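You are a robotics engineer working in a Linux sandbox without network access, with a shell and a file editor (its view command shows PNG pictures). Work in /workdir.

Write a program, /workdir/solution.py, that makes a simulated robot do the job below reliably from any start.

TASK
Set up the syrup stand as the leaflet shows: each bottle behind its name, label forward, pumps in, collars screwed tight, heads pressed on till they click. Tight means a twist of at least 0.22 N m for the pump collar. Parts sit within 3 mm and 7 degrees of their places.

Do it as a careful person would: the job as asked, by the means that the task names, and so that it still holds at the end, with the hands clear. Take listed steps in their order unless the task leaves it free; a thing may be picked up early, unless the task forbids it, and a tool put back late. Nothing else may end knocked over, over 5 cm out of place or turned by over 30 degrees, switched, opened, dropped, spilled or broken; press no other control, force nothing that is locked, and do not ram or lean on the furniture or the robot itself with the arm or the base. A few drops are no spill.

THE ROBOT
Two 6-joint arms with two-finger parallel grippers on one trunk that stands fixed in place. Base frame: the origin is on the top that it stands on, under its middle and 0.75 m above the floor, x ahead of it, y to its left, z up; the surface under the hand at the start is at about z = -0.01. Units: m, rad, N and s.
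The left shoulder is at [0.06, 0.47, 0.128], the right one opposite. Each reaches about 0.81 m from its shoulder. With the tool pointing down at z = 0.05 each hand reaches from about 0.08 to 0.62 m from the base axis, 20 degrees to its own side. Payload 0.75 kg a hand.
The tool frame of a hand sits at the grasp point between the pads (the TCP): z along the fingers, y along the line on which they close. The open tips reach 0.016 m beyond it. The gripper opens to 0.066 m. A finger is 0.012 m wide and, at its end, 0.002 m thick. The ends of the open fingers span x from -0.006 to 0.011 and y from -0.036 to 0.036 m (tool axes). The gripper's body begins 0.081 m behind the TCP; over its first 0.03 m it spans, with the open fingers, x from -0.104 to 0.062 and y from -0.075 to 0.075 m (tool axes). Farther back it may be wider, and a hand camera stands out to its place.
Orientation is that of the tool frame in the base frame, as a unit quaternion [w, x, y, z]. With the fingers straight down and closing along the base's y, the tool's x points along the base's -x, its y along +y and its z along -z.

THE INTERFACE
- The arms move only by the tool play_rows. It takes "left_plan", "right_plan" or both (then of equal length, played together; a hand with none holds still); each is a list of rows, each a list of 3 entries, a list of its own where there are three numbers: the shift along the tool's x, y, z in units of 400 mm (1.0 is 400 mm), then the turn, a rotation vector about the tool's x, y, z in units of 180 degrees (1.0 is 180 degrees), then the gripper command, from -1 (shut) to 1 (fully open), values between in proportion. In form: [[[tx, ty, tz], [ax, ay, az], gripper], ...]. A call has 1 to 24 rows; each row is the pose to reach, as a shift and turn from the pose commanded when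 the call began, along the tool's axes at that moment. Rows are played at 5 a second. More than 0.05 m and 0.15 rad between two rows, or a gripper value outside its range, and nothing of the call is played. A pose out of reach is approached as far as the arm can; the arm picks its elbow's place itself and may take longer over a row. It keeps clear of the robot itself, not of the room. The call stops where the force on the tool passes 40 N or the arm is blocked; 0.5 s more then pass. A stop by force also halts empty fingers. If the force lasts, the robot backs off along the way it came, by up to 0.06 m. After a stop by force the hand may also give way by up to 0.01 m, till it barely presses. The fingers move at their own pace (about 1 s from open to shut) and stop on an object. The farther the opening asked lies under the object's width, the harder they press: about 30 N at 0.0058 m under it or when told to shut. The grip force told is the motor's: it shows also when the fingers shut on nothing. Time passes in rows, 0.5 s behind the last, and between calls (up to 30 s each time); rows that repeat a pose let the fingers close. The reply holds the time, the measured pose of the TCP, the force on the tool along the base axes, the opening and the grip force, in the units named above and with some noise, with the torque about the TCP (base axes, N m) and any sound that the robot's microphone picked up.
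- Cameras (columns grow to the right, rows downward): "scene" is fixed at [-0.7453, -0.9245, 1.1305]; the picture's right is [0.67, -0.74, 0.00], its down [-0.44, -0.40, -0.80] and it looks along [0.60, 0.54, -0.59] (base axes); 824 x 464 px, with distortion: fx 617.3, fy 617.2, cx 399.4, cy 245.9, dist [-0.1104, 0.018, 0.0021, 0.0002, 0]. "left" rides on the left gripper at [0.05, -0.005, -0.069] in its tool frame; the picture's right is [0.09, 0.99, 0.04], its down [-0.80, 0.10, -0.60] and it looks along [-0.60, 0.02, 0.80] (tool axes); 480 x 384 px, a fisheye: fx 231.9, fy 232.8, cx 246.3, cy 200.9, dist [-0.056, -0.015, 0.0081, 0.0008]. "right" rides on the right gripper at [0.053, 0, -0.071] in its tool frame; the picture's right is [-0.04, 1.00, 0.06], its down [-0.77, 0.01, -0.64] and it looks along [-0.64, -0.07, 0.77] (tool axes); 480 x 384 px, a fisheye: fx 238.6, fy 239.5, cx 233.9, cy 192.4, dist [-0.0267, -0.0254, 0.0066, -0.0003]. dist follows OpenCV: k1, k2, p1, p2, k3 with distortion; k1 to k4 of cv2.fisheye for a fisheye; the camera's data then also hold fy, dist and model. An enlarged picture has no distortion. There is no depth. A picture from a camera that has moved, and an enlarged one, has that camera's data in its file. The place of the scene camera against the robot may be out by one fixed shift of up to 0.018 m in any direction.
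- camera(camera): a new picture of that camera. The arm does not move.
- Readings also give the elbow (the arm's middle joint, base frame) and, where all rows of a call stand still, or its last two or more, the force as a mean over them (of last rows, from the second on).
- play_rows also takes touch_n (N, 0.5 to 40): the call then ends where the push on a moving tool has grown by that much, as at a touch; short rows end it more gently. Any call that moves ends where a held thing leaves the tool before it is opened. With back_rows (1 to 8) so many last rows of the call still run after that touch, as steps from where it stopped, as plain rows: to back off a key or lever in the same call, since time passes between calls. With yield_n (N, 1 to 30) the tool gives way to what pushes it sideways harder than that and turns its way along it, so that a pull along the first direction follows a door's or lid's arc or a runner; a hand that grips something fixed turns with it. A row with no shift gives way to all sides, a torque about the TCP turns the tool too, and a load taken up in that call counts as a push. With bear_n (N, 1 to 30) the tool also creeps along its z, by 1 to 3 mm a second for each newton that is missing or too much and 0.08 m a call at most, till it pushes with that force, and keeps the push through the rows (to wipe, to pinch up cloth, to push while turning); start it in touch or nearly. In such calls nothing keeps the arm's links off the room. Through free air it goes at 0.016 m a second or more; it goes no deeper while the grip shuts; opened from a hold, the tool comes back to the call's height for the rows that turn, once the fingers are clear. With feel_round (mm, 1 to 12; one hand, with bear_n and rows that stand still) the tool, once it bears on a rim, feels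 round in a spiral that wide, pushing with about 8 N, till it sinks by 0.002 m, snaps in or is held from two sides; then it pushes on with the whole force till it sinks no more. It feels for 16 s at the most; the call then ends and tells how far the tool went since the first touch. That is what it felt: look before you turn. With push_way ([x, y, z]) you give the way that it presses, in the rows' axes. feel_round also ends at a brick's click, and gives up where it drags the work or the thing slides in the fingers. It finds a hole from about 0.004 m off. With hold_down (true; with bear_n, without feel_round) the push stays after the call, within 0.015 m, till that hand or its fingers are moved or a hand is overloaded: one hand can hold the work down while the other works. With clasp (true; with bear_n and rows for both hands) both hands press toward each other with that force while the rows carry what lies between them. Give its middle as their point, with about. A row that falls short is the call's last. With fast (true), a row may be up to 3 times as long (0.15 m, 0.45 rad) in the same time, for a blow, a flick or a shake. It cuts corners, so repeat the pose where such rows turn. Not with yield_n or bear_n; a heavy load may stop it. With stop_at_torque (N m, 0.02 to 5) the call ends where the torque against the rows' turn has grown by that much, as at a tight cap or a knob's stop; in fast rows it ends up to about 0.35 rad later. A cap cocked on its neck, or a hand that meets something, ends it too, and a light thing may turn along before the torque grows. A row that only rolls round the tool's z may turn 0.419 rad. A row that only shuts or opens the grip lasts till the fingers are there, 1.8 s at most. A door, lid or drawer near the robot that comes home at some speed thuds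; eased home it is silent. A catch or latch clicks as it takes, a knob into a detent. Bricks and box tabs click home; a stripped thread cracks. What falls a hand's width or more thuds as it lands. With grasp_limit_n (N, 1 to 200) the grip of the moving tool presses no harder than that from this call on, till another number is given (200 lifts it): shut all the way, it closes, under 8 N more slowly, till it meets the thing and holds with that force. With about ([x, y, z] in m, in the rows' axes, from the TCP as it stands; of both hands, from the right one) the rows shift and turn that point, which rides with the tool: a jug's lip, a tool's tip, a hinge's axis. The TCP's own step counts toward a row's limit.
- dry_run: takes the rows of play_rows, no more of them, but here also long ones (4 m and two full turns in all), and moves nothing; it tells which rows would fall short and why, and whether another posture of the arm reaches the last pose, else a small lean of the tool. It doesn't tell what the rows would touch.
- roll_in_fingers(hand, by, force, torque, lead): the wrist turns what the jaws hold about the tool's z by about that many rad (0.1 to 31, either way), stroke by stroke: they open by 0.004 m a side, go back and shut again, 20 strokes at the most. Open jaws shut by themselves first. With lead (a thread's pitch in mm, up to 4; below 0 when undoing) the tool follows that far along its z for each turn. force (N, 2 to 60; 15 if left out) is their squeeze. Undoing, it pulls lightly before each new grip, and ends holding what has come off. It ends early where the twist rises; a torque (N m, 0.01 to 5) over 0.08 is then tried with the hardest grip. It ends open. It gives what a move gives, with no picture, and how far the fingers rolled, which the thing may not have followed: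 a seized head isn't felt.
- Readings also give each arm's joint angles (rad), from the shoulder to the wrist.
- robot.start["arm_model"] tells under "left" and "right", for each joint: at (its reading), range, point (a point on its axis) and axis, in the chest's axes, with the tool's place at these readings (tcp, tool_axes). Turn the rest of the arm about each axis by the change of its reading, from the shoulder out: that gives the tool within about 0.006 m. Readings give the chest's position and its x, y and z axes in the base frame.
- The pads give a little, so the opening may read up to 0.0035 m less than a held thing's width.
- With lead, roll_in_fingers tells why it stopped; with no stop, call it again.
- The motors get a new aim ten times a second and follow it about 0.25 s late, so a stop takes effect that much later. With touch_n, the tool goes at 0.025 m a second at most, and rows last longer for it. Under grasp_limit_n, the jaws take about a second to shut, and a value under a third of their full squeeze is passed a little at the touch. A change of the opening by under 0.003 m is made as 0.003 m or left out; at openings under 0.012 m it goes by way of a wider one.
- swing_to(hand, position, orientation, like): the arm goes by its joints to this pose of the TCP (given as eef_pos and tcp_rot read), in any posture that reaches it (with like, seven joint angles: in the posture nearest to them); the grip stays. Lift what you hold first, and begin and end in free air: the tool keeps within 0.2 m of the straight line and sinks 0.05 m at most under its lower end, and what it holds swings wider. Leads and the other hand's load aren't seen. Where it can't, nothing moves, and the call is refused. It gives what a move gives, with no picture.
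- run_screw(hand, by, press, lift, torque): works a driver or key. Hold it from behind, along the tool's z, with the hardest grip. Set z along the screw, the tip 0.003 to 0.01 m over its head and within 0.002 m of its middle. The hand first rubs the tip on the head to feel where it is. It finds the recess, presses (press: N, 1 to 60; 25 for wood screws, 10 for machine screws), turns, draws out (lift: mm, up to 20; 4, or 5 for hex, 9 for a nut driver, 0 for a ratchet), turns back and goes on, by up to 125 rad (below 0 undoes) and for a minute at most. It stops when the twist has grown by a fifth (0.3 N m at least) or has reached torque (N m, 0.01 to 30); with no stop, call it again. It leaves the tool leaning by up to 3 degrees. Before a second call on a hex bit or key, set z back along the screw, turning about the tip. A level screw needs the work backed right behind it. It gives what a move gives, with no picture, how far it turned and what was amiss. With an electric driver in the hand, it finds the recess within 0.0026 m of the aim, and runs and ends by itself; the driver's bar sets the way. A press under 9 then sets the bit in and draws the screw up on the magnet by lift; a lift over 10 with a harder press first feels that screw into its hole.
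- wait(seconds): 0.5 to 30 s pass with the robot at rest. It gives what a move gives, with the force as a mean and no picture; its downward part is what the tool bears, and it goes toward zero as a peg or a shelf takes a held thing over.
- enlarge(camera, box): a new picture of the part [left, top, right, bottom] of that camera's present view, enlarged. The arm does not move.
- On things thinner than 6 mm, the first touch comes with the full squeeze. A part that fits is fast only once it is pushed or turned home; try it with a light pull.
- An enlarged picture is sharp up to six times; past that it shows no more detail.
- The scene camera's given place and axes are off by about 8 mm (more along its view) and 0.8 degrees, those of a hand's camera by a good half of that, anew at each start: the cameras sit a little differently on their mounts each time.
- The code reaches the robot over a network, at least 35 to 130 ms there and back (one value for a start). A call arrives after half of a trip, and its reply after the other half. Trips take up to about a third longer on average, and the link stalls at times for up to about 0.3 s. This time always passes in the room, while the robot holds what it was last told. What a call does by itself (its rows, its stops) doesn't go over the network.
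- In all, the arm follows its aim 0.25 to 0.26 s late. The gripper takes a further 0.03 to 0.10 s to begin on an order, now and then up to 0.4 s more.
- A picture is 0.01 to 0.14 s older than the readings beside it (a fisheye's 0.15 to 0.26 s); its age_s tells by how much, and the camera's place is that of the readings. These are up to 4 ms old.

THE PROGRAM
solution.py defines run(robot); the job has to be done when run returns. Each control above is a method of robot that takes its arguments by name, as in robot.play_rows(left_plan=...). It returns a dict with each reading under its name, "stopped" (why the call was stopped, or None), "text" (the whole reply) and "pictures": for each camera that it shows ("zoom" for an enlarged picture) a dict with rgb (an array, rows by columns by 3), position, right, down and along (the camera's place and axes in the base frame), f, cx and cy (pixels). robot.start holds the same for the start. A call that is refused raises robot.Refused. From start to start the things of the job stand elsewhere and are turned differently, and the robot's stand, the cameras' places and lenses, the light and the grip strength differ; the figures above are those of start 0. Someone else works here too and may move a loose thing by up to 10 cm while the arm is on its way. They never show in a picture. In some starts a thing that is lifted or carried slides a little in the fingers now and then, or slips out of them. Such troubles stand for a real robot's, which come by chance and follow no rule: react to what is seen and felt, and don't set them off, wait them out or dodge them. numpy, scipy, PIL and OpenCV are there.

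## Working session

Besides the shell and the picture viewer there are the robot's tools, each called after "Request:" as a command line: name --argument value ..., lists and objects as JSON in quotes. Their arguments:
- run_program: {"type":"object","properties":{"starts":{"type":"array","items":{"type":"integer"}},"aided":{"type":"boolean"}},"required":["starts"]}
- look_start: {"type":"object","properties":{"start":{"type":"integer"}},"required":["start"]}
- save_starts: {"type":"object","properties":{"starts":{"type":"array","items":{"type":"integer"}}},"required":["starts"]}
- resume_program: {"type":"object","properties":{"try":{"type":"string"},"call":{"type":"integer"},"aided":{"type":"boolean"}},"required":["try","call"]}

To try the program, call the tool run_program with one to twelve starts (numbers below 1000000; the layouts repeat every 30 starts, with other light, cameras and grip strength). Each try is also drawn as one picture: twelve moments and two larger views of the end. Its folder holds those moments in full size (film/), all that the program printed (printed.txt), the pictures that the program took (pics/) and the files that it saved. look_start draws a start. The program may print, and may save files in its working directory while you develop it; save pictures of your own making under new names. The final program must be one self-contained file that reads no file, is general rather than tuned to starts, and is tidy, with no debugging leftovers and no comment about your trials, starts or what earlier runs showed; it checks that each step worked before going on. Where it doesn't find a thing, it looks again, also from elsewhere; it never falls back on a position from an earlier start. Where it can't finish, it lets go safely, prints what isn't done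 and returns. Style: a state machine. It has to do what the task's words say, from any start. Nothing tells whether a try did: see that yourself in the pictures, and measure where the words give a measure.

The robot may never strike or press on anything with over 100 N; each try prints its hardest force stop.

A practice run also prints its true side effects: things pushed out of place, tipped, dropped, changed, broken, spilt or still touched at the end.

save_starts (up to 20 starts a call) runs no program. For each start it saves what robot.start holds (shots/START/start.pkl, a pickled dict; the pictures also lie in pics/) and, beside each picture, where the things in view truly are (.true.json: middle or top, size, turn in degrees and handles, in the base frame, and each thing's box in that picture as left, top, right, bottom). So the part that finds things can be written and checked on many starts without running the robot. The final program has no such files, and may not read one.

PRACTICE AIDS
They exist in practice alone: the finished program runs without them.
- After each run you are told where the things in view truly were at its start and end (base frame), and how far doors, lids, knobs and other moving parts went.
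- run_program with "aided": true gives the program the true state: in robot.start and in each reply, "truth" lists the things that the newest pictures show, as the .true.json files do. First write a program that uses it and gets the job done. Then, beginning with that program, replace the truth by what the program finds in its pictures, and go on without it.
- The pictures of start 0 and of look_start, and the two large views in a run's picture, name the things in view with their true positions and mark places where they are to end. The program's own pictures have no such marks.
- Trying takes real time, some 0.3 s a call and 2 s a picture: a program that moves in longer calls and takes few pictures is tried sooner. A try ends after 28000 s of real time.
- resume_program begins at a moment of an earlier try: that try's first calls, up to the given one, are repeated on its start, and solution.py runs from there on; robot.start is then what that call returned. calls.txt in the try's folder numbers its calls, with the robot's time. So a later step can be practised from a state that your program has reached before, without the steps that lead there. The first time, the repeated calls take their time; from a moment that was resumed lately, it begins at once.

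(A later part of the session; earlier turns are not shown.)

```bash
cd /workdir && ls && ls src dev tmp runs && cat src/1_geometry.py src/2_arm.py
```

```text
dev
pics
runs
shots
solution.py
src
start0
tmp
dev:
exp1.py
exp2.py
exp3.py
exp_base.py
hooks.py
kin.py
off.py
sol.py
study1.py
study2.py
study3.py
study4.py
study5.py

runs:
002_start1
004_start8
005_start8
006_start16
006_start3
006_start9
007_start9
008_start16
009_start18
009_start20
009_start27
010_start20
010_start28

src:
1_geometry.py
2_arm.py
3_vision.py
4_shapes.py

tmp:
a.png
b.png
mont.py
o1
o2
truth.py
import itertools

import cv2
import numpy as np
from scipy.ndimage import gaussian_filter1d
from scipy.optimize import least_squares
from scipy.spatial.transform import Rotation

# ------------------------------------------------------------------ geometry

MM = 0.001
DEG = np.pi / 180
EX, EY, EZ = np.eye(3)
DOWN = np.diag([-1.0, 1.0, -1.0])
norm = np.linalg.norm


class Trouble(Exception):
    """A step did not go as it should."""


def unit(v):
    return v / (norm(v, axis=-1, keepdims=True) + 1e-12)


def wrap(angle):
    return (angle + np.pi) % (2 * np.pi) - np.pi


def heading(v):
    return np.arctan2(v[1], v[0])


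def level(angle):
    """The level unit vector of a heading."""
    return np.array([np.cos(angle), np.sin(angle), 0.0])


def eased(count):
    """Shares of a way that begin and end slowly."""
    return (1 - np.cos(np.pi * np.arange(1, count + 1) / count)) / 2


def rotm(vector):
    return cv2.Rodrigues(np.asarray(vector, float))[0]


def rotv(matrix):
    return Rotation.from_matrix(matrix).as_rotvec()


def rz(angle):
    return rotm(EZ * angle)


class Pose:
    """A rigid frame: its origin p and its axes R (as columns)."""

    def __init__(self, p=(0, 0, 0), R=None):
        self.p = np.array(p, float)
        self.R = np.eye(3) if R is None else R

    def __matmul__(self, other):
        return Pose(self.p + self.R @ other.p, self.R @ other.R)

    def __call__(self, points):
        return np.asarray(points, float) @ self.R.T + self.p

    def inv(self):
        return Pose(-self.R.T @ self.p, self.R.T)

    def moved(self, shift, turn=(0, 0, 0)):
        """Shifted along, and turned in place about, the outer axes."""
        return Pose(self.p + shift, rotm(turn) @ self.R)

    def raised(self, height):
        return Pose(self.p + height * EZ, self.R)

    def to(self, other):
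        """The shift and turn (six numbers) that lead to the other pose."""
        return np.r_[other.p - self.p, rotv(other.R @ self.R.T)]

    def upright(self):
        return Pose(self.p, rz(self.yaw))

    @property
    def yaw(self):
        return np.arctan2(self.R[1, 0] - self.R[0, 1], self.R[0, 0] + self.R[1, 1])

    @property
    def tilt(self):
        return np.arccos(np.clip(self.R[2, 2], -1, 1))


def tool_rot(yaw, pitch=0.0, bank=0.0):
    """Tool axes: the camera faces yaw; the fingers lean that way by pitch and to the left by bank."""
    return rz(yaw) @ rotm([bank, -pitch, 0.0]) @ DOWN


def tool_angles(R):
    yaw = Pose(R=R @ DOWN).yaw
    lean = rotv(rz(-yaw) @ R @ DOWN)
    return np.array([yaw, -lean[1], lean[0]])


# ---------------------------------------------------------------------- arms

JOINTS = [0, 1, 3, 4, 5, 6]
JOINT_AXES = [EZ, EY, EY, EX, EY, EX]
FLANGE = np.array([[0.0, 0, 1], [0, 1, 0], [-1, 0, 0]])
FULL_GAP = 0.066
# By how much a joint's aim has to lead it before it moves down or up; learnt further while moving.
FRICTION_BAND = np.array([[-2, -20, -3, -2, -18, -2], [2, 0, 13, 2, -11, 5]]) * 1e-3
# What is calibrated of an arm: joint offsets, sag of three joints, shift and turn of the camera.
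ARM_ERROR_SPREAD = np.r_[np.array([2, 1, 1, 4, 4, 4]) * DEG, [0.6 * DEG] * 3, [5 * MM] * 3, [0.35 * DEG] * 3]


class Link:
    """The connection to the robot, with its latest readings."""

    def __init__(self, robot):
        self.robot = robot
        self.readings = robot.start

    def call(self, control, **arguments):
        try:
            reply = getattr(self.robot, control)(**arguments)
        except self.robot.Refused as refusal:
            raise Trouble(f"{control} was refused: {refusal}") from None
        if "time_s" in reply:
            self.readings = reply
        return reply


def camera_pose(picture):
    axes = np.array([picture["right"], picture["down"], picture["along"]]).T
    return Pose(picture["position"], Rotation.from_matrix(axes).as_matrix())


class Arm:
    """One arm. Poses given to and by it are true poses: the calibrated errors are taken off here."""

    def __init__(self, link, name):
        self.link, self.name = link, name
        start = link.robot.start
        model, chest = start["arm_model"][name], np.array(start["chest position"])
        points = np.array(model["point"]) + chest
        tool = Pose(model["tcp"] + chest, Rotation.from_matrix(np.array(model["tool_axes"]).T).as_matrix())
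        self.shoulder = points[1]
        self.side = np.sign(self.shoulder[1])
        self.lengths = [0, norm(points[3] - points[1]), norm(points[5] - points[3]), 0, 0, norm(tool.p - points[5])]
        q = self.inverse(tool)
        self.signs = np.sign((self.chain(q)[2] * np.array(model["axis"])[JOINTS]).sum(1))
        self.zero = q - self.signs * np.array(model["at"])[JOINTS]
        self.limits = np.sort(self.zero + self.signs * np.array(model["range"])[JOINTS].T, axis=0)
        self.told_mount = tool.inv() @ camera_pose(start["pictures"][name])
        self.errors = np.zeros(len(ARM_ERROR_SPREAD))
        self.band = FRICTION_BAND.copy()
        self.aim = self.forward(q + self.band.mean(0))
        self.opening = FULL_GAP

    # kinematics

    def chain(self, q):
        """The tool's pose, and a point and the axis of each joint."""
        p, R, points, axes = self.shoulder, np.eye(3), [], []
        for angle, axis, length in zip(q, JOINT_AXES, self.lengths):
            points.append(p)
            axes.append(R @ axis)
            R = R @ rotm(axis * angle)
            p = p + length * R[:, 0]
        return Pose(p, R @ FLANGE), np.array(points), np.array(axes)

    def forward(self, q):
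        return self.chain(q)[0]

    def inverse(self, pose):
        """Joint angles with the elbow up; the elbow is straight where the pose is too far."""
        upper, fore = self.lengths[1:3]
        wrist = pose.p - self.lengths[5] * pose.R[:, 2] - self.shoulder
        elbow = np.arccos(np.clip((wrist @ wrist - upper**2 - fore**2) / (2 * upper * fore), -1, 1))
        waist = heading(wrist)
        lift = -np.arctan2(wrist[2], norm(wrist[:2])) - np.arctan2(fore * np.sin(elbow), upper + fore * np.cos(elbow))
        W = (rz(waist) @ rotm(EY * (lift + elbow))).T @ pose.R @ FLANGE.T
        return np.array([waist, lift, elbow, np.arctan2(W[1, 0], -W[2, 0]),
                         np.arccos(np.clip(W[0, 0], -1, 1)), np.arctan2(W[0, 1], W[0, 2])])

    def jacobian(self, q, point):
        _, points, axes = self.chain(q)
        return np.vstack([np.cross(axes, point - points).T, axes.T])

    def ease(self, pose):
        """How far (rad) the pose is from a joint's limit, a straight elbow or a straight wrist."""
        q = self.inverse(pose)
        read = q - self.errors[:6]
        return min((read - self.limits[0]).min() - 0.06, (self.limits[1] - read).min() - 0.06,
                   q[2] - 0.42, q[4] - 0.4, 1.4 - abs(q[3]))

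    def joint_error(self, q, errors):
        slope = np.cos(np.cumsum(q[1:3]))
        hand = np.cos(q[4]) * slope[1] - np.sin(q[4]) * np.cos(q[3]) * np.sin(q[1] + q[2])
        shoulder, elbow, wrist = errors[6:9] * [0.7 * slope[0] + 0.45 * slope[1] + 0.1 * hand, slope[1] + 0.2 * hand, hand]
        return errors[:6] + [0, shoulder, elbow, 0, wrist, 0]

    def mount(self, errors=None):
        """The camera's true pose in the tool frame."""
        errors = self.errors if errors is None else errors
        return self.told_mount.moved(errors[9:12], errors[12:15])

    def true_camera(self, told, errors=None):
        errors = self.errors if errors is None else errors
        q = self.inverse(told @ self.told_mount.inv())
        return self.forward(q + self.joint_error(q, errors)) @ self.mount(errors)

    # readings

    def reading(self, what):
        return np.array(self.link.readings[f"{self.name}_{what}"], float)

    def joints(self):
        """The joint readings, refined by the finer reading of the tool's place."""
        q = self.zero + self.signs * self.reading("joint angles")[JOINTS]
        told = Pose(self.reading("eef_pos"), Rotation.from_quat(np.roll(self.reading("tcp_rot"), -1)).as_matrix())
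        weight = np.repeat([6.0, 0.6], 3)
        J = self.jacobian(q, told.p) * weight[:, None]
        return q + np.linalg.solve(J.T @ J + np.eye(6), J.T @ (self.forward(q).to(told) * weight))

    def pose(self):
        q = self.joints()
        return self.forward(q + self.joint_error(q, self.errors))

    def gap(self):
        return float(self.reading("finger_gap"))

    # motion

    def send(self, aims, **options):
        """Plays motor aims (poses) as rows. Gives why the robot stopped, or None."""
        poses = []
        for aim in aims:
            last = poses[-1] if poses else self.aim
            step = last.to(aim)
            count = int(max(norm(step[:3]) / 0.048, norm(step[3:]) / 0.145)) + 1
            poses += [last.moved(*np.split(step * (i + 1) / count, 2)) for i in range(count)]
        grip = float(np.clip(2 * self.opening / FULL_GAP - 1, -1, 1))
        for first in range(0, len(poses), 24):
            steps = [self.aim.inv() @ pose for pose in poses[first:first + 24]]
            rows = [[(step.p / 0.4).tolist(), (rotv(step.R) / np.pi).tolist(), grip] for step in steps]
            reply = self.link.call("play_rows", **{f"{self.name}_plan": rows}, **options)
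            self.aim = self.aim @ steps[-1]
            self.aim.R = Rotation.from_matrix(self.aim.R).as_matrix()
            if reply["stopped"] or "out of reach" in reply["text"]:
                self.anchor()
                return reply["stopped"] or "out of reach"
        return None

    def anchor(self):
        """Takes the aim to be where the arm is, after the robot has changed it by itself."""
        self.band = FRICTION_BAND.copy()
        self.aim = self.forward(self.joints() + self.band.mean(0))

    def drive(self, path, free=True, **options):
        """Leads the joints along a path of readings, with the aim ahead by their friction."""
        last = self.joints()
        middle, half = self.band.mean(0), np.maximum(np.diff(self.band, axis=0)[0] / 2, 1e-4)
        push = np.clip((self.inverse(self.aim) - last - middle) / half, -1, 1)
        aims = []
        for q in path:
            push = np.clip(push + (q - last) / 0.0012, -1, 1)
            aims.append(self.forward(q + middle + half * push))
            last = q
        stopped = self.send(aims, **options)
        if free and not stopped:
            self.learn_friction(push)
        return stopped

    def learn_friction(self, push):
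        lead = self.inverse(self.aim) - self.joints()
        low = np.where(push <= -1, lead, np.minimum(self.band[0], lead))
        high = np.where(push >= 1, lead, np.maximum(self.band[1], lead))
        usual = FRICTION_BAND[1] - FRICTION_BAND[0]
        width = np.clip(high - low, 0.3 * usual, 1.8 * usual)
        self.band = np.where(push > 0, [high - width, high], [low, low + width])

    def readings_for(self, pose):
        q = self.inverse(pose)
        return q - self.joint_error(q, self.errors)

    def follow(self, poses, **options):
        return self.drive([self.readings_for(pose) for pose in poses], **options)

    def between(self, start, end, pace=0.03):
        """Poses that ease along a straight line, turning the wrist the way that it can go."""
        angles = []
        for pose in (start, end):
            a = tool_angles(pose.R)
            q = self.inverse(pose)
            a[0] = q[0] - q[5] + wrap(a[0] - q[0] + q[5])
            angles.append(a)
        count = int(1.5 * max(norm(end.p - start.p) / pace, norm(angles[1] - angles[0]) / 0.14)) + 2
        return [Pose(start.p + s * (end.p - start.p), tool_rot(*(angles[0] + s * (angles[1] - angles[0]))))
                for s in eased(count)]

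    def move(self, *stations, pace=0.03):
        """Goes through free air on straight lines by way of the stations."""
        poses = [self.pose()]
        for station in stations:
            poses += self.between(poses[-1], station, pace)
        self.insist(self.follow(poses[1:]))

    def swing(self, goal):
        """Goes through free air by the joints."""
        start, end = self.joints(), self.readings_for(goal)
        count = int(1.4 * max(norm(self.pose().p - goal.p) / 0.045, abs(end - start).max() / 0.14)) + 2
        self.insist(self.drive([start + share * (end - start) for share in eased(count)]))

    def insist(self, stopped):
        if stopped:
            raise Trouble(f"the {self.name} arm was stopped: {stopped}")

    def settle(self, goal, point=(0, 0, 0), within=0.4 * MM, tries=8):
        """Brings a point of the tool to its place at the goal, above all sideways."""
        weight = 1 / np.array([0.2 * MM, 0.2 * MM, 0.8 * MM, 0.3 * DEG, 0.3 * DEG, 0.3 * DEG])
        effort = 1 / np.array([0.02, 0.01, 0.015, 0.02, 0.02, 0.03])
        for _ in range(tries):
            pose, q = self.pose(), self.joints()
            error = np.r_[goal(point) - pose(point), pose.to(goal)[3:]]
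            if norm(error[:2]) < within and abs(error[2]) < within + 0.8 * MM and norm(error[3:]) < 0.7 * DEG:
                return
            J = self.jacobian(q, pose(point)) * weight[:, None]
            step = np.linalg.solve(J.T @ J + np.diag(effort**2), J.T @ (error * weight))
            self.drive([q + share * step for share in (0.5, 0.85, 1.0)])

    def grip(self, opening, **options):
        """Moves the fingers to an opening (m); 0 shuts them with all their force."""
        self.opening = opening
        return self.send([self.aim] * 3, **options)
```

```bash
cd /workdir && cat src/3_vision.py src/4_shapes.py
```

```text
# -------------------------------------------------------------------- seeing


def sample(image, pixels):
    """The image's values at an array of pixel places; zero outside of it."""
    shape = pixels.shape[:-1]
    flat = pixels.reshape(-1, 2).astype(np.float32)
    grid = np.vstack([flat, np.zeros((-len(flat) % 256 or 256, 2), np.float32)]).reshape(-1, 256, 2)
    values = cv2.remap(image, grid, None, cv2.INTER_LINEAR)
    return values.reshape(-1, *image.shape[2:])[:len(flat)].reshape(shape + image.shape[2:])


def project(lens, points):
    """Pixel places of points that are given in the camera's frame."""
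    x, y, z = np.moveaxis(points, -1, 0)
    if lens.get("model") == "fisheye":
        radius = np.hypot(x, y) + 1e-12
        angle = np.minimum(np.arctan2(radius, z), 1.5)
        scale = angle * np.polyval(np.r_[lens["dist"][::-1], 1], angle**2) / radius
    else:
        scale = 1 / np.maximum(z, 1e-3)
    return np.stack([lens["cx"] + lens["f"] * scale * x, lens["cy"] + lens.get("fy", lens["f"]) * scale * y], -1)


class View:
    """A picture from a hand's camera, with the camera's true pose."""

    def __init__(self, arm, picture):
        self.arm, self.lens = arm, picture
        self.told = camera_pose(picture)
        self.camera = arm.true_camera(self.told)
        self.rgb = np.asarray(picture["rgb"], np.float32)
        self.free = np.ones(self.rgb.shape[:2], np.float32)
        if picture.get("model") == "fisheye":
            v, u = np.indices(self.free.shape)
            self.free[np.hypot(u - picture["cx"], v - picture["cy"]) > 0.98 * picture["f"]] = 0
        for piece in finger_pieces(arm.gap()):
            self.hide((self.camera @ arm.mount().inv())(piece))

    def pixels(self, points):
        return project(self.lens, self.camera.inv()(points))

    def hide(self, corners):
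        """Takes what a convex body covers out of use."""
        points = (corners[:, None] + corners[None]).reshape(-1, 3) / 2
        pixels = np.clip(self.pixels(points), -8000, 8000).astype(np.int32)
        cv2.fillConvexPoly(self.free, cv2.convexHull(pixels), 0)

    def shows(self, pixels):
        return sample(self.free, pixels) > 0.99

    def density(self, point):
        """Pixels to the metre at a point."""
        return self.lens["f"] / norm(point - self.camera.p)

    def balanced(self):
        """The picture in shares of the table's colour."""
        pixels = self.rgb[::3, ::3][self.free[::3, ::3] > 0]
        pixels = pixels[pixels.min(1) >= np.percentile(pixels.min(1), 45)]
        return cv2.GaussianBlur(self.rgb, (0, 0), 0.7) / (np.median(pixels, axis=0) + 1)

    def across(self, edges):
        """Pixel places of edge samples and the directions across them, from the inner side out."""
        at = self.pixels(edges[:, :3])
        along = self.pixels(edges[:, :3] + 1e-4 * edges[:, 3:6]) - at
        out = self.pixels(edges[:, :3] + 1e-4 * edges[:, 6:9]) - at
        normal = unit(along[:, ::-1] * [-1, 1])
        return at, normal * np.where((normal * out).sum(1) < 0, -1, 1)[:, None]

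    def find_edges(self, edges, reach):
        """Looks across each sample for its change of colour. Gives places, directions, seen, found."""
        at, normal = self.across(edges)
        offsets = np.arange(-np.ceil(reach) - 3, np.ceil(reach) + 3.1, 0.5)
        line = at[:, None] + offsets[None, :, None] * normal[:, None]
        colours = sample(self.rgb, line)
        for side in (-1.2, 1.2):
            colours += sample(self.rgb, line + side * (normal[:, ::-1] * [-1, 1])[:, None])
        slope = 2 * gaussian_filter1d(colours, 1.8, axis=1, order=1) / (gaussian_filter1d(colours, 8, axis=1) + 24)
        strength = edge_strength(slope, edges[:, None, 9:12])
        usable = cv2.erode(self.shows(line).astype(np.uint8), np.ones((1, 11), np.uint8), borderValue=0) > 0
        best = (strength * usable * np.exp(-0.5 * (offsets / reach) ** 2))[:, 1:-1].argmax(1) + 1
        row = np.arange(len(edges))
        before, peak, after = (strength[row, best + i] for i in (-1, 0, 1))
        offset = offsets[best] + 0.25 * np.clip((before - after) / np.minimum(before - 2 * peak + after, -1e-9), -2, 2)
        seen = usable[:, len(offsets) // 2]
        found = seen & usable[row, best] & (peak > np.maximum(0.05 * norm(edges[:, 9:12], axis=1), 0.012))
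        return at + offset[:, None] * normal, normal, seen, found

    def edge_score(self, edges, shifts, blur):
        """How well the edges match the picture under each of the shifts."""
        logs = cv2.GaussianBlur(np.log(self.rgb + 8), (0, 0), blur)
        free = cv2.erode(self.free, np.ones((int(2 * blur) | 1,) * 2))[..., None]
        at, normal = self.across(edges)
        places = self.pixels(edges[:, None, :3] + shifts[None])
        slope = sum(sample(cv2.Sobel(logs, -1, 1 - i, i) * free, places) * normal[:, i, None, None] for i in (0, 1))
        full = np.maximum(norm(edges[:, None, 9:12], axis=2), 0.2) * 1.6 / blur
        return np.clip(edge_strength(slope, edges[:, None, 9:12]) / full, -1, 1).sum(0)


def edge_strength(slope, step):
    """The slope's part along the expected step of colour; all of it where none is expected."""
    return np.where(step.any(-1), (slope * unit(step)).sum(-1), 0.8 * norm(slope, axis=-1))


def placed_edges(outline, pose, scale, view):
    """The edges of an outline that face the camera, in the base frame."""
    edges = outline(pose.inv()(view.camera.p) / scale)
    return np.hstack([pose(scale * edges[:, :3]), edges[:, 3:6] @ pose.R.T, edges[:, 6:9] @ pose.R.T, edges[:, 9:]])


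def search(outline, scale, views, pose, reach, turns=(0.0,), axes=(EX, EY), steps=10):
    """The best pose on a grid of shifts along two axes and of turns about the thing's own z."""
    line = np.linspace(-reach, reach, 2 * steps + 1)
    shifts = np.array([a * axes[0] + b * axes[1] for a in line for b in line if np.hypot(a, b) <= reach * 1.05])
    best = (-np.inf, pose)
    for turn in turns:
        turned = pose @ Pose(R=rz(turn))
        score = sum(view.edge_score(placed_edges(outline, turned, scale, view), shifts,
                                    max(1.2, 0.6 * view.density(pose.p) * reach / steps)) for view in views)
        if score.max() > best[0]:
            best = (score.max(), turned.moved(shifts[score.argmax()]))
    return best[1]


class Fit:
    """Lays an outline on the edges in some views.

    spread: how far the six numbers of the pose may stray from the guess. Results: pose, match (the
    share of the visible outline that lies on edges), support (their count) and information.
    """

    def __init__(self, outline, scale, views, guess, spread, reach=3 * MM):
        self.pose = guess
        prior = np.diag(1 / np.square(spread))
        for share in (1, 0.7, 0.45, 0.3, 0.2, 0.2):
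            marks = []
            for view in views:
                edges = placed_edges(outline, self.pose, scale, view)
                pixels = max(2.5, share * reach * view.density(self.pose.p))
                at, normal, seen, found = view.find_edges(edges, pixels)
                marks.append((view, self.pose.inv()(edges[found, :3]), at[found], normal[found], pixels, seen.sum()))
            for _ in range(3):
                miss, J, tolerance = (np.concatenate(part) for part in zip(*(self.misses(*m[:5]) for m in marks)))
                weight = 1 / (tolerance**2 + miss**2) / (1 + (miss / (3 * tolerance)) ** 2)
                self.information = J.T @ (J * weight[:, None])
                step = np.linalg.solve(self.information + prior, J.T @ (miss * weight) + prior @ self.pose.to(guess))
                self.pose = self.pose.moved(step[:3], step[3:])
        self.support = int((abs(miss) < 1.8 * tolerance).sum())
        self.match = self.support / max(sum(mark[5] for mark in marks), 30)

    def misses(self, view, points, at, normal, pixels):
        points = self.pose(points)
        here = view.pixels(points)
        slope = np.stack([((view.pixels(points + 1e-5 * axis) - here) * normal).sum(1) / 1e-5 for axis in np.eye(3)], 1)
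        J = np.hstack([slope, np.cross(points - self.pose.p, slope)])
        return ((at - here) * normal).sum(1), J, np.full(len(points), pixels / 4)


def soft(value, start, end):
    """A ramp from 0 at start to 1 at end."""
    return np.clip((value - start) / (end - start), 0, 1).astype(np.float32)


def hues(balanced):
    """How much each pixel looks like each flavour's colour, and like black."""
    red, green, blue = np.moveaxis(np.log(balanced + 0.06), -1, 0)
    return {"vanilla": soft(green - blue, 0.25, 0.5) * soft(red - green, -0.25, -0.1) * soft(red - green, 0.5, 0.35)
            * soft(green - blue - (red - green), 0.05, 0.25),
            "cherry": soft(red - green, 0.3, 0.6) * soft(green - blue, 0.3, 0.15),
            "mint": soft(green - red, 0.18, 0.45) * soft(green - blue, 0.05, 0.2),
            "black": soft(balanced.max(-1), 0.55, 0.38)}


class Chart:
    """A level grid over the table, on which views are laid."""

    def __init__(self, low, high, cell):
        self.low, self.cell = np.array(low, float), cell
        self.xy = np.stack(np.meshgrid(*(np.arange(a, b, cell) for a, b in zip(low, high)), indexing="ij"), -1)

    def pixels(self, view, height):
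        return view.pixels(np.dstack([self.xy, np.full(self.xy.shape[:2], height)]))

    def place(self, row, column):
        return self.low + self.cell * np.array([row, column])


# -------------------------------------------------------------------- shapes
# Sizes are those of a set of scale 1; the scale is measured. An edge sample is a row of twelve
# numbers: its place, its direction, the way out of the face, and the step of colour met that way.

FLAVOURS = ("vanilla", "cherry", "mint")
PAINT = {"table": (1, 1, 1), "wood": (0.52, 0.38, 0.28), "pocket": (0.2, 0.17, 0.15),
         "vanilla": (1.17, 1.0, 0.25), "cherry": (0.9, 0.23, 0.23), "mint": (0.27, 0.8, 0.47)}
STAND_HEIGHT = 0.031
STAND_TOP = (0.2395, 0.0973)
PITCH = 0.078
POCKET_SIDE, POCKET_Y = 0.0513, 0.0087
PLATE, PLATE_Y = (0.0628, 0.0212), -0.0339


def colour_step(inner, outer):
    return np.log(np.add(PAINT[outer], 0.1)) - np.log(np.add(PAINT[inner], 0.1))


def stroke(start, end, count, out, step):
    start, end = np.array(start, float), np.array(end, float)
    shares = np.linspace(0.1, 0.9, count)[:, None]
    return np.hstack([start + shares * (end - start), np.tile(np.r_[unit(end - start), out, step], (count, 1))])


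def frame(middle, size, step, spacing=0.005, axes=(EX, EY)):
    """The four sides of a rectangle."""
    sides = []
    for i, sign in itertools.product((0, 1), (-1, 1)):
        centre, half = middle + sign * axes[i] * size[i] / 2, axes[1 - i] * size[1 - i] / 2
        sides.append(stroke(centre - half, centre + half, max(2, int(size[1 - i] / spacing)), sign * axes[i], step))
    return np.vstack(sides)


def stand_outline(order):
    """The stand's top: its origin is the middle of it, and the name plates lie toward -y."""
    inner = []
    for slot, flavour in enumerate(order):
        x = (slot - 1) * PITCH
        inner.append(frame(np.array([x, POCKET_Y, 0]), (POCKET_SIDE,) * 2, colour_step("pocket", "wood")))
        inner.append(frame(np.array([x, PLATE_Y, 0]), PLATE, colour_step(flavour, "wood"), 0.004))
    rim = frame(np.zeros(3), STAND_TOP, colour_step("wood", "table"), 0.006)

    def outline(eye):
        return np.vstack(inner + [rim[((eye - rim[:, :3]) * rim[:, 6:9]).sum(1) < -0.12 * eye[2]]])
    return outline


def finger_pieces(gap):
    return []


def spot_stand(view):
    """Rough poses of the stand, each with its order of names, from three plates in a row."""
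    chart = Chart((0.05, -0.45), (0.7, 0.45), 2 * MM)
    pixels = chart.pixels(view, 0.026)
    maps = hues(sample(view.balanced(), pixels))
    blobs = []
    for flavour in FLAVOURS:
        mask = cv2.morphologyEx(((maps[flavour] > 0.5) & view.shows(pixels)).astype(np.uint8), cv2.MORPH_CLOSE, np.ones((5, 5)))
        _, _, stats, middles = cv2.connectedComponentsWithStats(mask)
        blobs.append([(flavour, np.r_[chart.place(*middle[::-1]), 0.026])
                      for stat, middle in zip(stats[1:], middles[1:]) if 90 < stat[4] < 600])
    for triple in itertools.product(*blobs):
        order, (left, middle, right) = zip(*sorted(triple, key=lambda blob: -blob[1][1]))
        size = norm(right - left) / (2 * PITCH)
        if 0.7 < size < 1.35 and norm((left + right) / 2 - middle) < 0.015:
            R = rz(heading(right - left))
            yield Pose((left + middle + right) / 3 - PLATE_Y * R[:, 1], R), order
```

```bash
cd /workdir && cat dev/hooks.py dev/exp3.py dev/sol.py dev/off.py tmp/truth.py tmp/mont.py
```

```text
import pickle, time
LOG=[]
_OUT=open('out.txt','w')
np.set_printoptions(precision=2,suppress=True,linewidth=200)
def pr(*a): print(f'[{len(LOG)-1}]',*a,file=_OUT,flush=True)
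def _strip(r):
    r=dict(r); r['pictures']={k:{a:b for a,b in v.items() if a!='rgb'} for k,v in r['pictures'].items()}; return r
_init,_call=Link.__init__,Link.call
def _i(self,robot): _init(self,robot); LOG.append(('start',{},_strip(robot.start)))
def _c(self,control,**kw):
    r=_call(self,control,**kw); LOG.append((control,kw,_strip(r)))
    extra=[l for l in r['text'].split('\n') if not l.startswith(('left_','right_','time_s','chest','right joints','left joints','taken')) and 'times; it has' not in l]
    if extra or r['stopped']: pr('  TEXT',control,r['stopped'],extra)
    return r
Link.__init__,Link.call=_i,_c
def savelog(): pickle.dump(LOG,open('log.pkl','wb'))
def look(arm): return View(arm,arm.link.call('camera',camera=arm.name)['pictures'][arm.name])
def zoom(arm,points,margin=6):
    lens=arm.link.robot.start['pictures'][arm.name]
    px=project(lens,(arm.pose()@arm.mount()).inv()(points)); h,w=lens['rgb'].shape[:2]
    lo=np.clip(px.min(0)-margin,0,[w-30,h-30]);hi=np.clip(px.max(0)+margin,lo+30,[w,h])
    return View(arm,arm.link.call('enlarge',camera=arm.name,box=[int(v) for v in (*lo,*hi)])['pictures']['zoom'])
def corners(p,size): return np.array(p)+np.array(list(itertools.product((-.5,.5),repeat=3)))*size
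def park(arm): arm.swing(Pose([.3,.43*arm.side,.27],tool_rot(0)))
def solve(arms,shots,stand,scale):
    n=len(ARM_ERROR_SPREAD)
    def res(x):
        st=Pose(x[:3],rz(x[3]));E={a:x[5+i*n:5+(i+1)*n] for i,a in enumerate(arms)}
        o=[E[a]/ARM_ERROR_SPREAD for a in arms]+[[(x[4]-1)/.03,(x[2]-STAND_HEIGHT*x[4]+.005)/.006]]
        for arm,told,seen,W in shots:
            cam=arm.true_camera(told,E[arm]); o.append(W@(cam@Pose(seen.p*x[4],seen.R)).to(st))
        return np.concatenate(o)
    s=least_squares(res,np.concatenate([stand.p,[stand.yaw,scale]]+[a.errors for a in arms]),x_scale=.01,loss='soft_l1',f_scale=2,max_nfev=12)
    for i,a in enumerate(arms): a.errors=s.x[5+i*n:5+(i+1)*n]
    return Pose(s.x[:3],rz(s.x[3])),s.x[4],s
def calib_poses(arm,stand,count):
    rng=np.random.default_rng(0);C=[]
    az=heading(stand.p-arm.shoulder)
    for _ in range(3000):
        lean=az+rng.uniform(-.6,1.1)*arm.side
        R=rotm(np.cross(level(lean),EZ)*rng.uniform(0,.9))@tool_rot(az+rng.uniform(-2.6,2.6))
        pose=Pose(stand.p-R@[rng.uniform(-.06,-.02),0,rng.uniform(.17,.33)],R)
        if pose.p[2]>.2 and arm.ease(pose)>.08 and min(norm(pose.p[:2]),norm(pose([0,0,-.15])[:2]))>.2: C.append((arm.inverse(pose),pose))
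    Q=np.array([c[0] for c in C]);Q=Q/Q.std(0);pick=[0]
    while len(pick)<count: pick.append(norm(Q[:,None]-Q[pick],axis=2).min(1).argmax())
    return [C[i][1] for i in sorted(pick,key=lambda i:Q[i,5])]
def calibrate(link,arms,count=12):
    shots=[];stand=None;scale=1.
    for a in arms: park(a)
    for arm in arms:
        arm.swing(Pose([.23,.1*arm.side,.27],rotm(np.cross(level(-1.5*arm.side),EZ)*.3)@tool_rot(0)))
        v=look(arm)
        def fitit(v,g,order,reach):
            ol=stand_outline(order)
            g=search(ol,scale,[v],g,reach,turns=np.array([-4,0,4])*DEG)
            f=Fit(ol,scale,[v],g,[.03]*3+[.1]*3,reach=8*MM)
            return Fit(ol,scale,[v],f.pose,[.03]*3+[.1]*3,reach=3*MM)
        def add(v,f):
            s=v.camera.inv()@f.pose; cov=np.linalg.inv(f.information)*.5+np.diag(np.square([.2*MM]*3+[.04*DEG]*3))
            shots.append((arm,v.told,Pose(s.p/scale,s.R),np.linalg.cholesky(np.linalg.inv(cov)).T))
        f,order=max([(fitit(v,g,o,.012),o) for g,o in spot_stand(v)],key=lambda t:t[0].support)
        pr(order,f.match,f.support,f.pose.p*1e3)
        add(v,f);stand,scale,_=solve(arms,shots,stand or f.pose,scale)
        for pose in calib_poses(arm,stand,count):
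            arm.swing(pose);arm.send([arm.aim]*2)
            v=zoom(arm,stand(corners([0,0,0],[.25,.11,0])))
            f=fitit(v,stand,order,.025)
            pr(arm.name,round(f.match,2),f.support,stand.to(f.pose)*np.repeat([1e3,1/DEG],3),'got',arm.pose().to(pose)*np.repeat([1e3,1/DEG],3))
            if f.match>.5: add(v,f);stand,scale,s=solve(arms,shots,stand,scale)
        park(arm)
    pr(stand.p*1e3,stand.yaw/DEG,scale,s.cost,np.sqrt(np.diag(np.linalg.inv(s.jac.T@s.jac)))[:20]*1e3)
    for a in arms: pr(a.errors[:9]/DEG,a.errors[9:12]*1e3,a.errors[12:]/DEG)
    pickle.dump(dict(errors={a.name:a.errors for a in arms},stand=(stand.p,stand.R),scale=scale,shots=[(a.name,t.p,t.R,s.p,s.R,W) for a,t,s,W in shots]),open('calib.pkl','wb'))
    return stand,scale
def run(robot):
    link=Link(robot);arms=[Arm(link,h) for h in('left','right')];L,Rr=arms
    try:
        stand,k=calibrate(link,arms,32); return
        T=robot.start['truth'];get=lambda n:[t for t in T if n in t['name']]
        pr(get('syrup stand'))
        def around(arm,c,size,views):
            az=heading(np.array(c)-arm.shoulder)
            for da,tilt,dist in views:
                R=tool_rot(az+da,tilt);pose=Pose(c-R@[0,0,dist],R)
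                if arm.ease(pose)<0: pr('skip');continue
                arm.move(pose);n=len(LOG);arm.settle(pose);pr('settle',len(LOG)-n,arm.pose().to(pose)*np.repeat([1e3,1/DEG],3),(arm.band*1e3).round(0).tolist())
                for cc,ss in size: zoom(arm,corners(np.add(c,cc),ss))
        b=min(get('bottle'),key=lambda t:t['centre'][0]);c=np.array(b['centre'])
        around(L,c,[(0,[.06,.06,.12]),([0,0,.045],[.04,.04,.03])],[(0,0,.14),(.3,.5,.15),(0,.9,.19),(.6,.9,.19)])
        park(L)
        c=np.array(get('syrup pump')[1]['centre'])
        Rr.move(Pose([c[0],c[1],.25],tool_rot(0)))
        around(Rr,c,[(0,[.18,.12,.16]),(0,[.03,.03,.15]),([0,0,.052],[.03,.03,.045])],[(0,0,.14),(-1.5,.5,.15),(-1.8,.9,.2),(.5,.7,.17),(.9,1.,.2)])
        park(Rr)
        L.move(Pose([.27,.06,.22],tool_rot(0,0,-1.)));
        for yaw in(0,):
            R=tool_rot(1.2,.6);Rr.move(Pose([.22,-.16,.27],R))
        for roll in (0,.8,1.57,2.3,-.8,-1.57):
            pose=Pose([.29,.07,.22],tool_rot(-1.1+roll));L.move(pose);L.settle(pose)
            zoom(Rr,pose(corners([0,0,-.06],[.16,.16,.17])))
        L.grip(.025);zoom(Rr,pose(corners([0,0,-.06],[.16,.16,.17])));look(L);pr(L.gap())
        L.grip(0);zoom(Rr,pose(corners([0,0,-.06],[.16,.16,.17])));look(L);pr(L.gap())
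    finally: savelog()
import sys,glob,pickle,json,types
sys.path[:0]=['/workdir/dev','/workdir/tmp']
from off import loadrun,loadpic,bright,save,grid,mont
for _f in sorted(glob.glob('/workdir/src/[0-9]*.py')): exec(compile(open(_f).read(),_f,'exec'))
np.set_printoptions(suppress=True,linewidth=220,precision=2)
U6=np.repeat([1e3,1/DEG],3)
def fake(L):
    st=dict(L[0][2]);link=Link(types.SimpleNamespace(start=st,Refused=Exception))
    return link,{h:Arm(link,h) for h in('left','right')}
def lastlog(run): return pickle.load(open(run+'/log.pkl','rb'))
import sys,json,pickle,glob,cv2,numpy as np,re
sys.path[:0]=['/workdir/dev','/workdir/tmp']
from kin import *
from mont import mont
np.set_printoptions(suppress=True,linewidth=220,precision=3)
def loadpic(f):
    p=json.load(open(f[:-4]+'.json'))
    for k in ('position','right','down','along','dist'):
        if k in p: p[k]=np.array(p[k],float)
    p['rgb']=cv2.imread(f)[:,:,::-1].copy(); p['file']=f
    return p
def loadrun(d):
    L=pickle.load(open(glob.glob(d+'/**/log.pkl',recursive=True)[0],'rb'))
    fs=sorted([f for f in glob.glob(d+'/pics/*.png') if not f.split('/')[-1].startswith('000')],key=lambda f:int(f.split('/')[-1].split('_')[0]))
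    out=[];last=L[0][2];i=0
    for n,(name,kw,r) in enumerate(L):
        if 'time_s' in r: last=r
        if name in('camera','enlarge'):
            p=loadpic(fs[i]);i+=1; p['cam']=kw['camera'];p['read']=last;p['n']=n;p['truth']=r.get('truth');p['zoom']=name=='enlarge';out.append(p)
    return L,out
def camR(p):
    u,_,vt=np.linalg.svd(np.array([p['right'],p['down'],p['along']]).T);return u@vt
def proj(p,X,C=None,R=None):
    C=p['position'] if C is None else C; R=camR(p) if R is None else R
    d=(np.asarray(X,float)-C)@R
    x,y,z=d[...,0],d[...,1],d[...,2]
    m=p.get('model')
    if m=='fisheye':
        r=np.hypot(x,y)+1e-12;t=np.arctan2(r,z);k=p['dist'];t2=t*t
        s=t*(1+t2*(k[0]+t2*(k[1]+t2*(k[2]+t2*k[3]))))/r;x,y=x*s,y*s
    else:
        x,y=x/z,y/z
        if m=='radial':
            k=p['dist'];r=x*x+y*y;s=1+r*(k[0]+r*(k[1]+r*k[4]))
            x,y=x*s+2*k[2]*x*y+k[3]*(r+2*x*x),y*s+k[2]*(r+2*y*y)+2*k[3]*x*y
    return np.stack([p['cx']+p['f']*x,p['cy']+p.get('fy',p['f'])*y],-1)
def rect(p,O,ex,ey,w,h,res,C=None,R=None):
    a=np.arange(-w/2,w/2+1e-9,res);b=np.arange(h/2,-h/2-1e-9,-res)
    X=np.array(O)+a[None,:,None]*ex+b[:,None,None]*ey
    uv=proj(p,X,C,R).astype(np.float32)
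    return cv2.remap(p['rgb'],uv[...,0],uv[...,1],cv2.INTER_CUBIC)
def bright(im,q=99.5):
    return (np.clip(im/np.percentile(im,q),0,1)**.8*255).astype(np.uint8)
def save(f,im): cv2.imwrite(f,np.ascontiguousarray(im[...,::-1]) if im.ndim==3 else im)
def grid(im,w,h,res,step=.01):
    im=im.copy()
    for k in range(-int(w/2/step),int(w/2/step)+1):
        x=int(round((k*step+w/2)/res)); im[::4,min(x,im.shape[1]-1)]=(0,255,255); cv2.putText(im,str(int(round(k*step*1000))),(x+1,10),0,.35,(255,255,0))
    for k in range(-int(h/2/step),int(h/2/step)+1):
        y=int(round((h/2-k*step)/res)); im[min(y,im.shape[0]-1),::4]=(0,255,255); cv2.putText(im,str(int(round(k*step*1000))),(0,y-1),0,.35,(255,255,0))
    return im
import json,pickle
def things(s):
    out=[];seen=set()
    for c in ['scene','right','left']:
        for t in json.load(open(f'/workdir/shots/{s}/pics/000_{c}.true.json'))['things']:
            k=(t['name'],tuple(t['centre']))
            if k not in seen: seen.add(k); out.append(t)
    return out
import cv2,sys,numpy as np
def mont(ims,cols,w=None,labels=None):
    if w: ims=[cv2.resize(i,(w,int(i.shape[0]*w/i.shape[1])),interpolation=cv2.INTER_AREA if w<i.shape[1] else cv2.INTER_CUBIC) for i in ims]
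    H=max(i.shape[0] for i in ims);W=max(i.shape[1] for i in ims)
    rows=(len(ims)+cols-1)//cols
    M=np.zeros((rows*H,cols*W,3),np.uint8)
    for k,i in enumerate(ims):
        r,c=divmod(k,cols); M[r*H:r*H+i.shape[0],c*W:c*W+i.shape[1]]=i
        if labels: cv2.putText(M,str(labels[k]),(c*W+3,r*H+14),0,0.5,(0,255,255),1)
    return M
if __name__=='__main__':
    out,cols,w=sys.argv[1],int(sys.argv[2]),int(sys.argv[3])
    fs=sys.argv[4:]
    cv2.imwrite(out,mont([cv2.imread(f) for f in fs],cols,w,['/'.join(f.replace('/pics','').split('/')[-2:])[-30:] for f in fs]))
```

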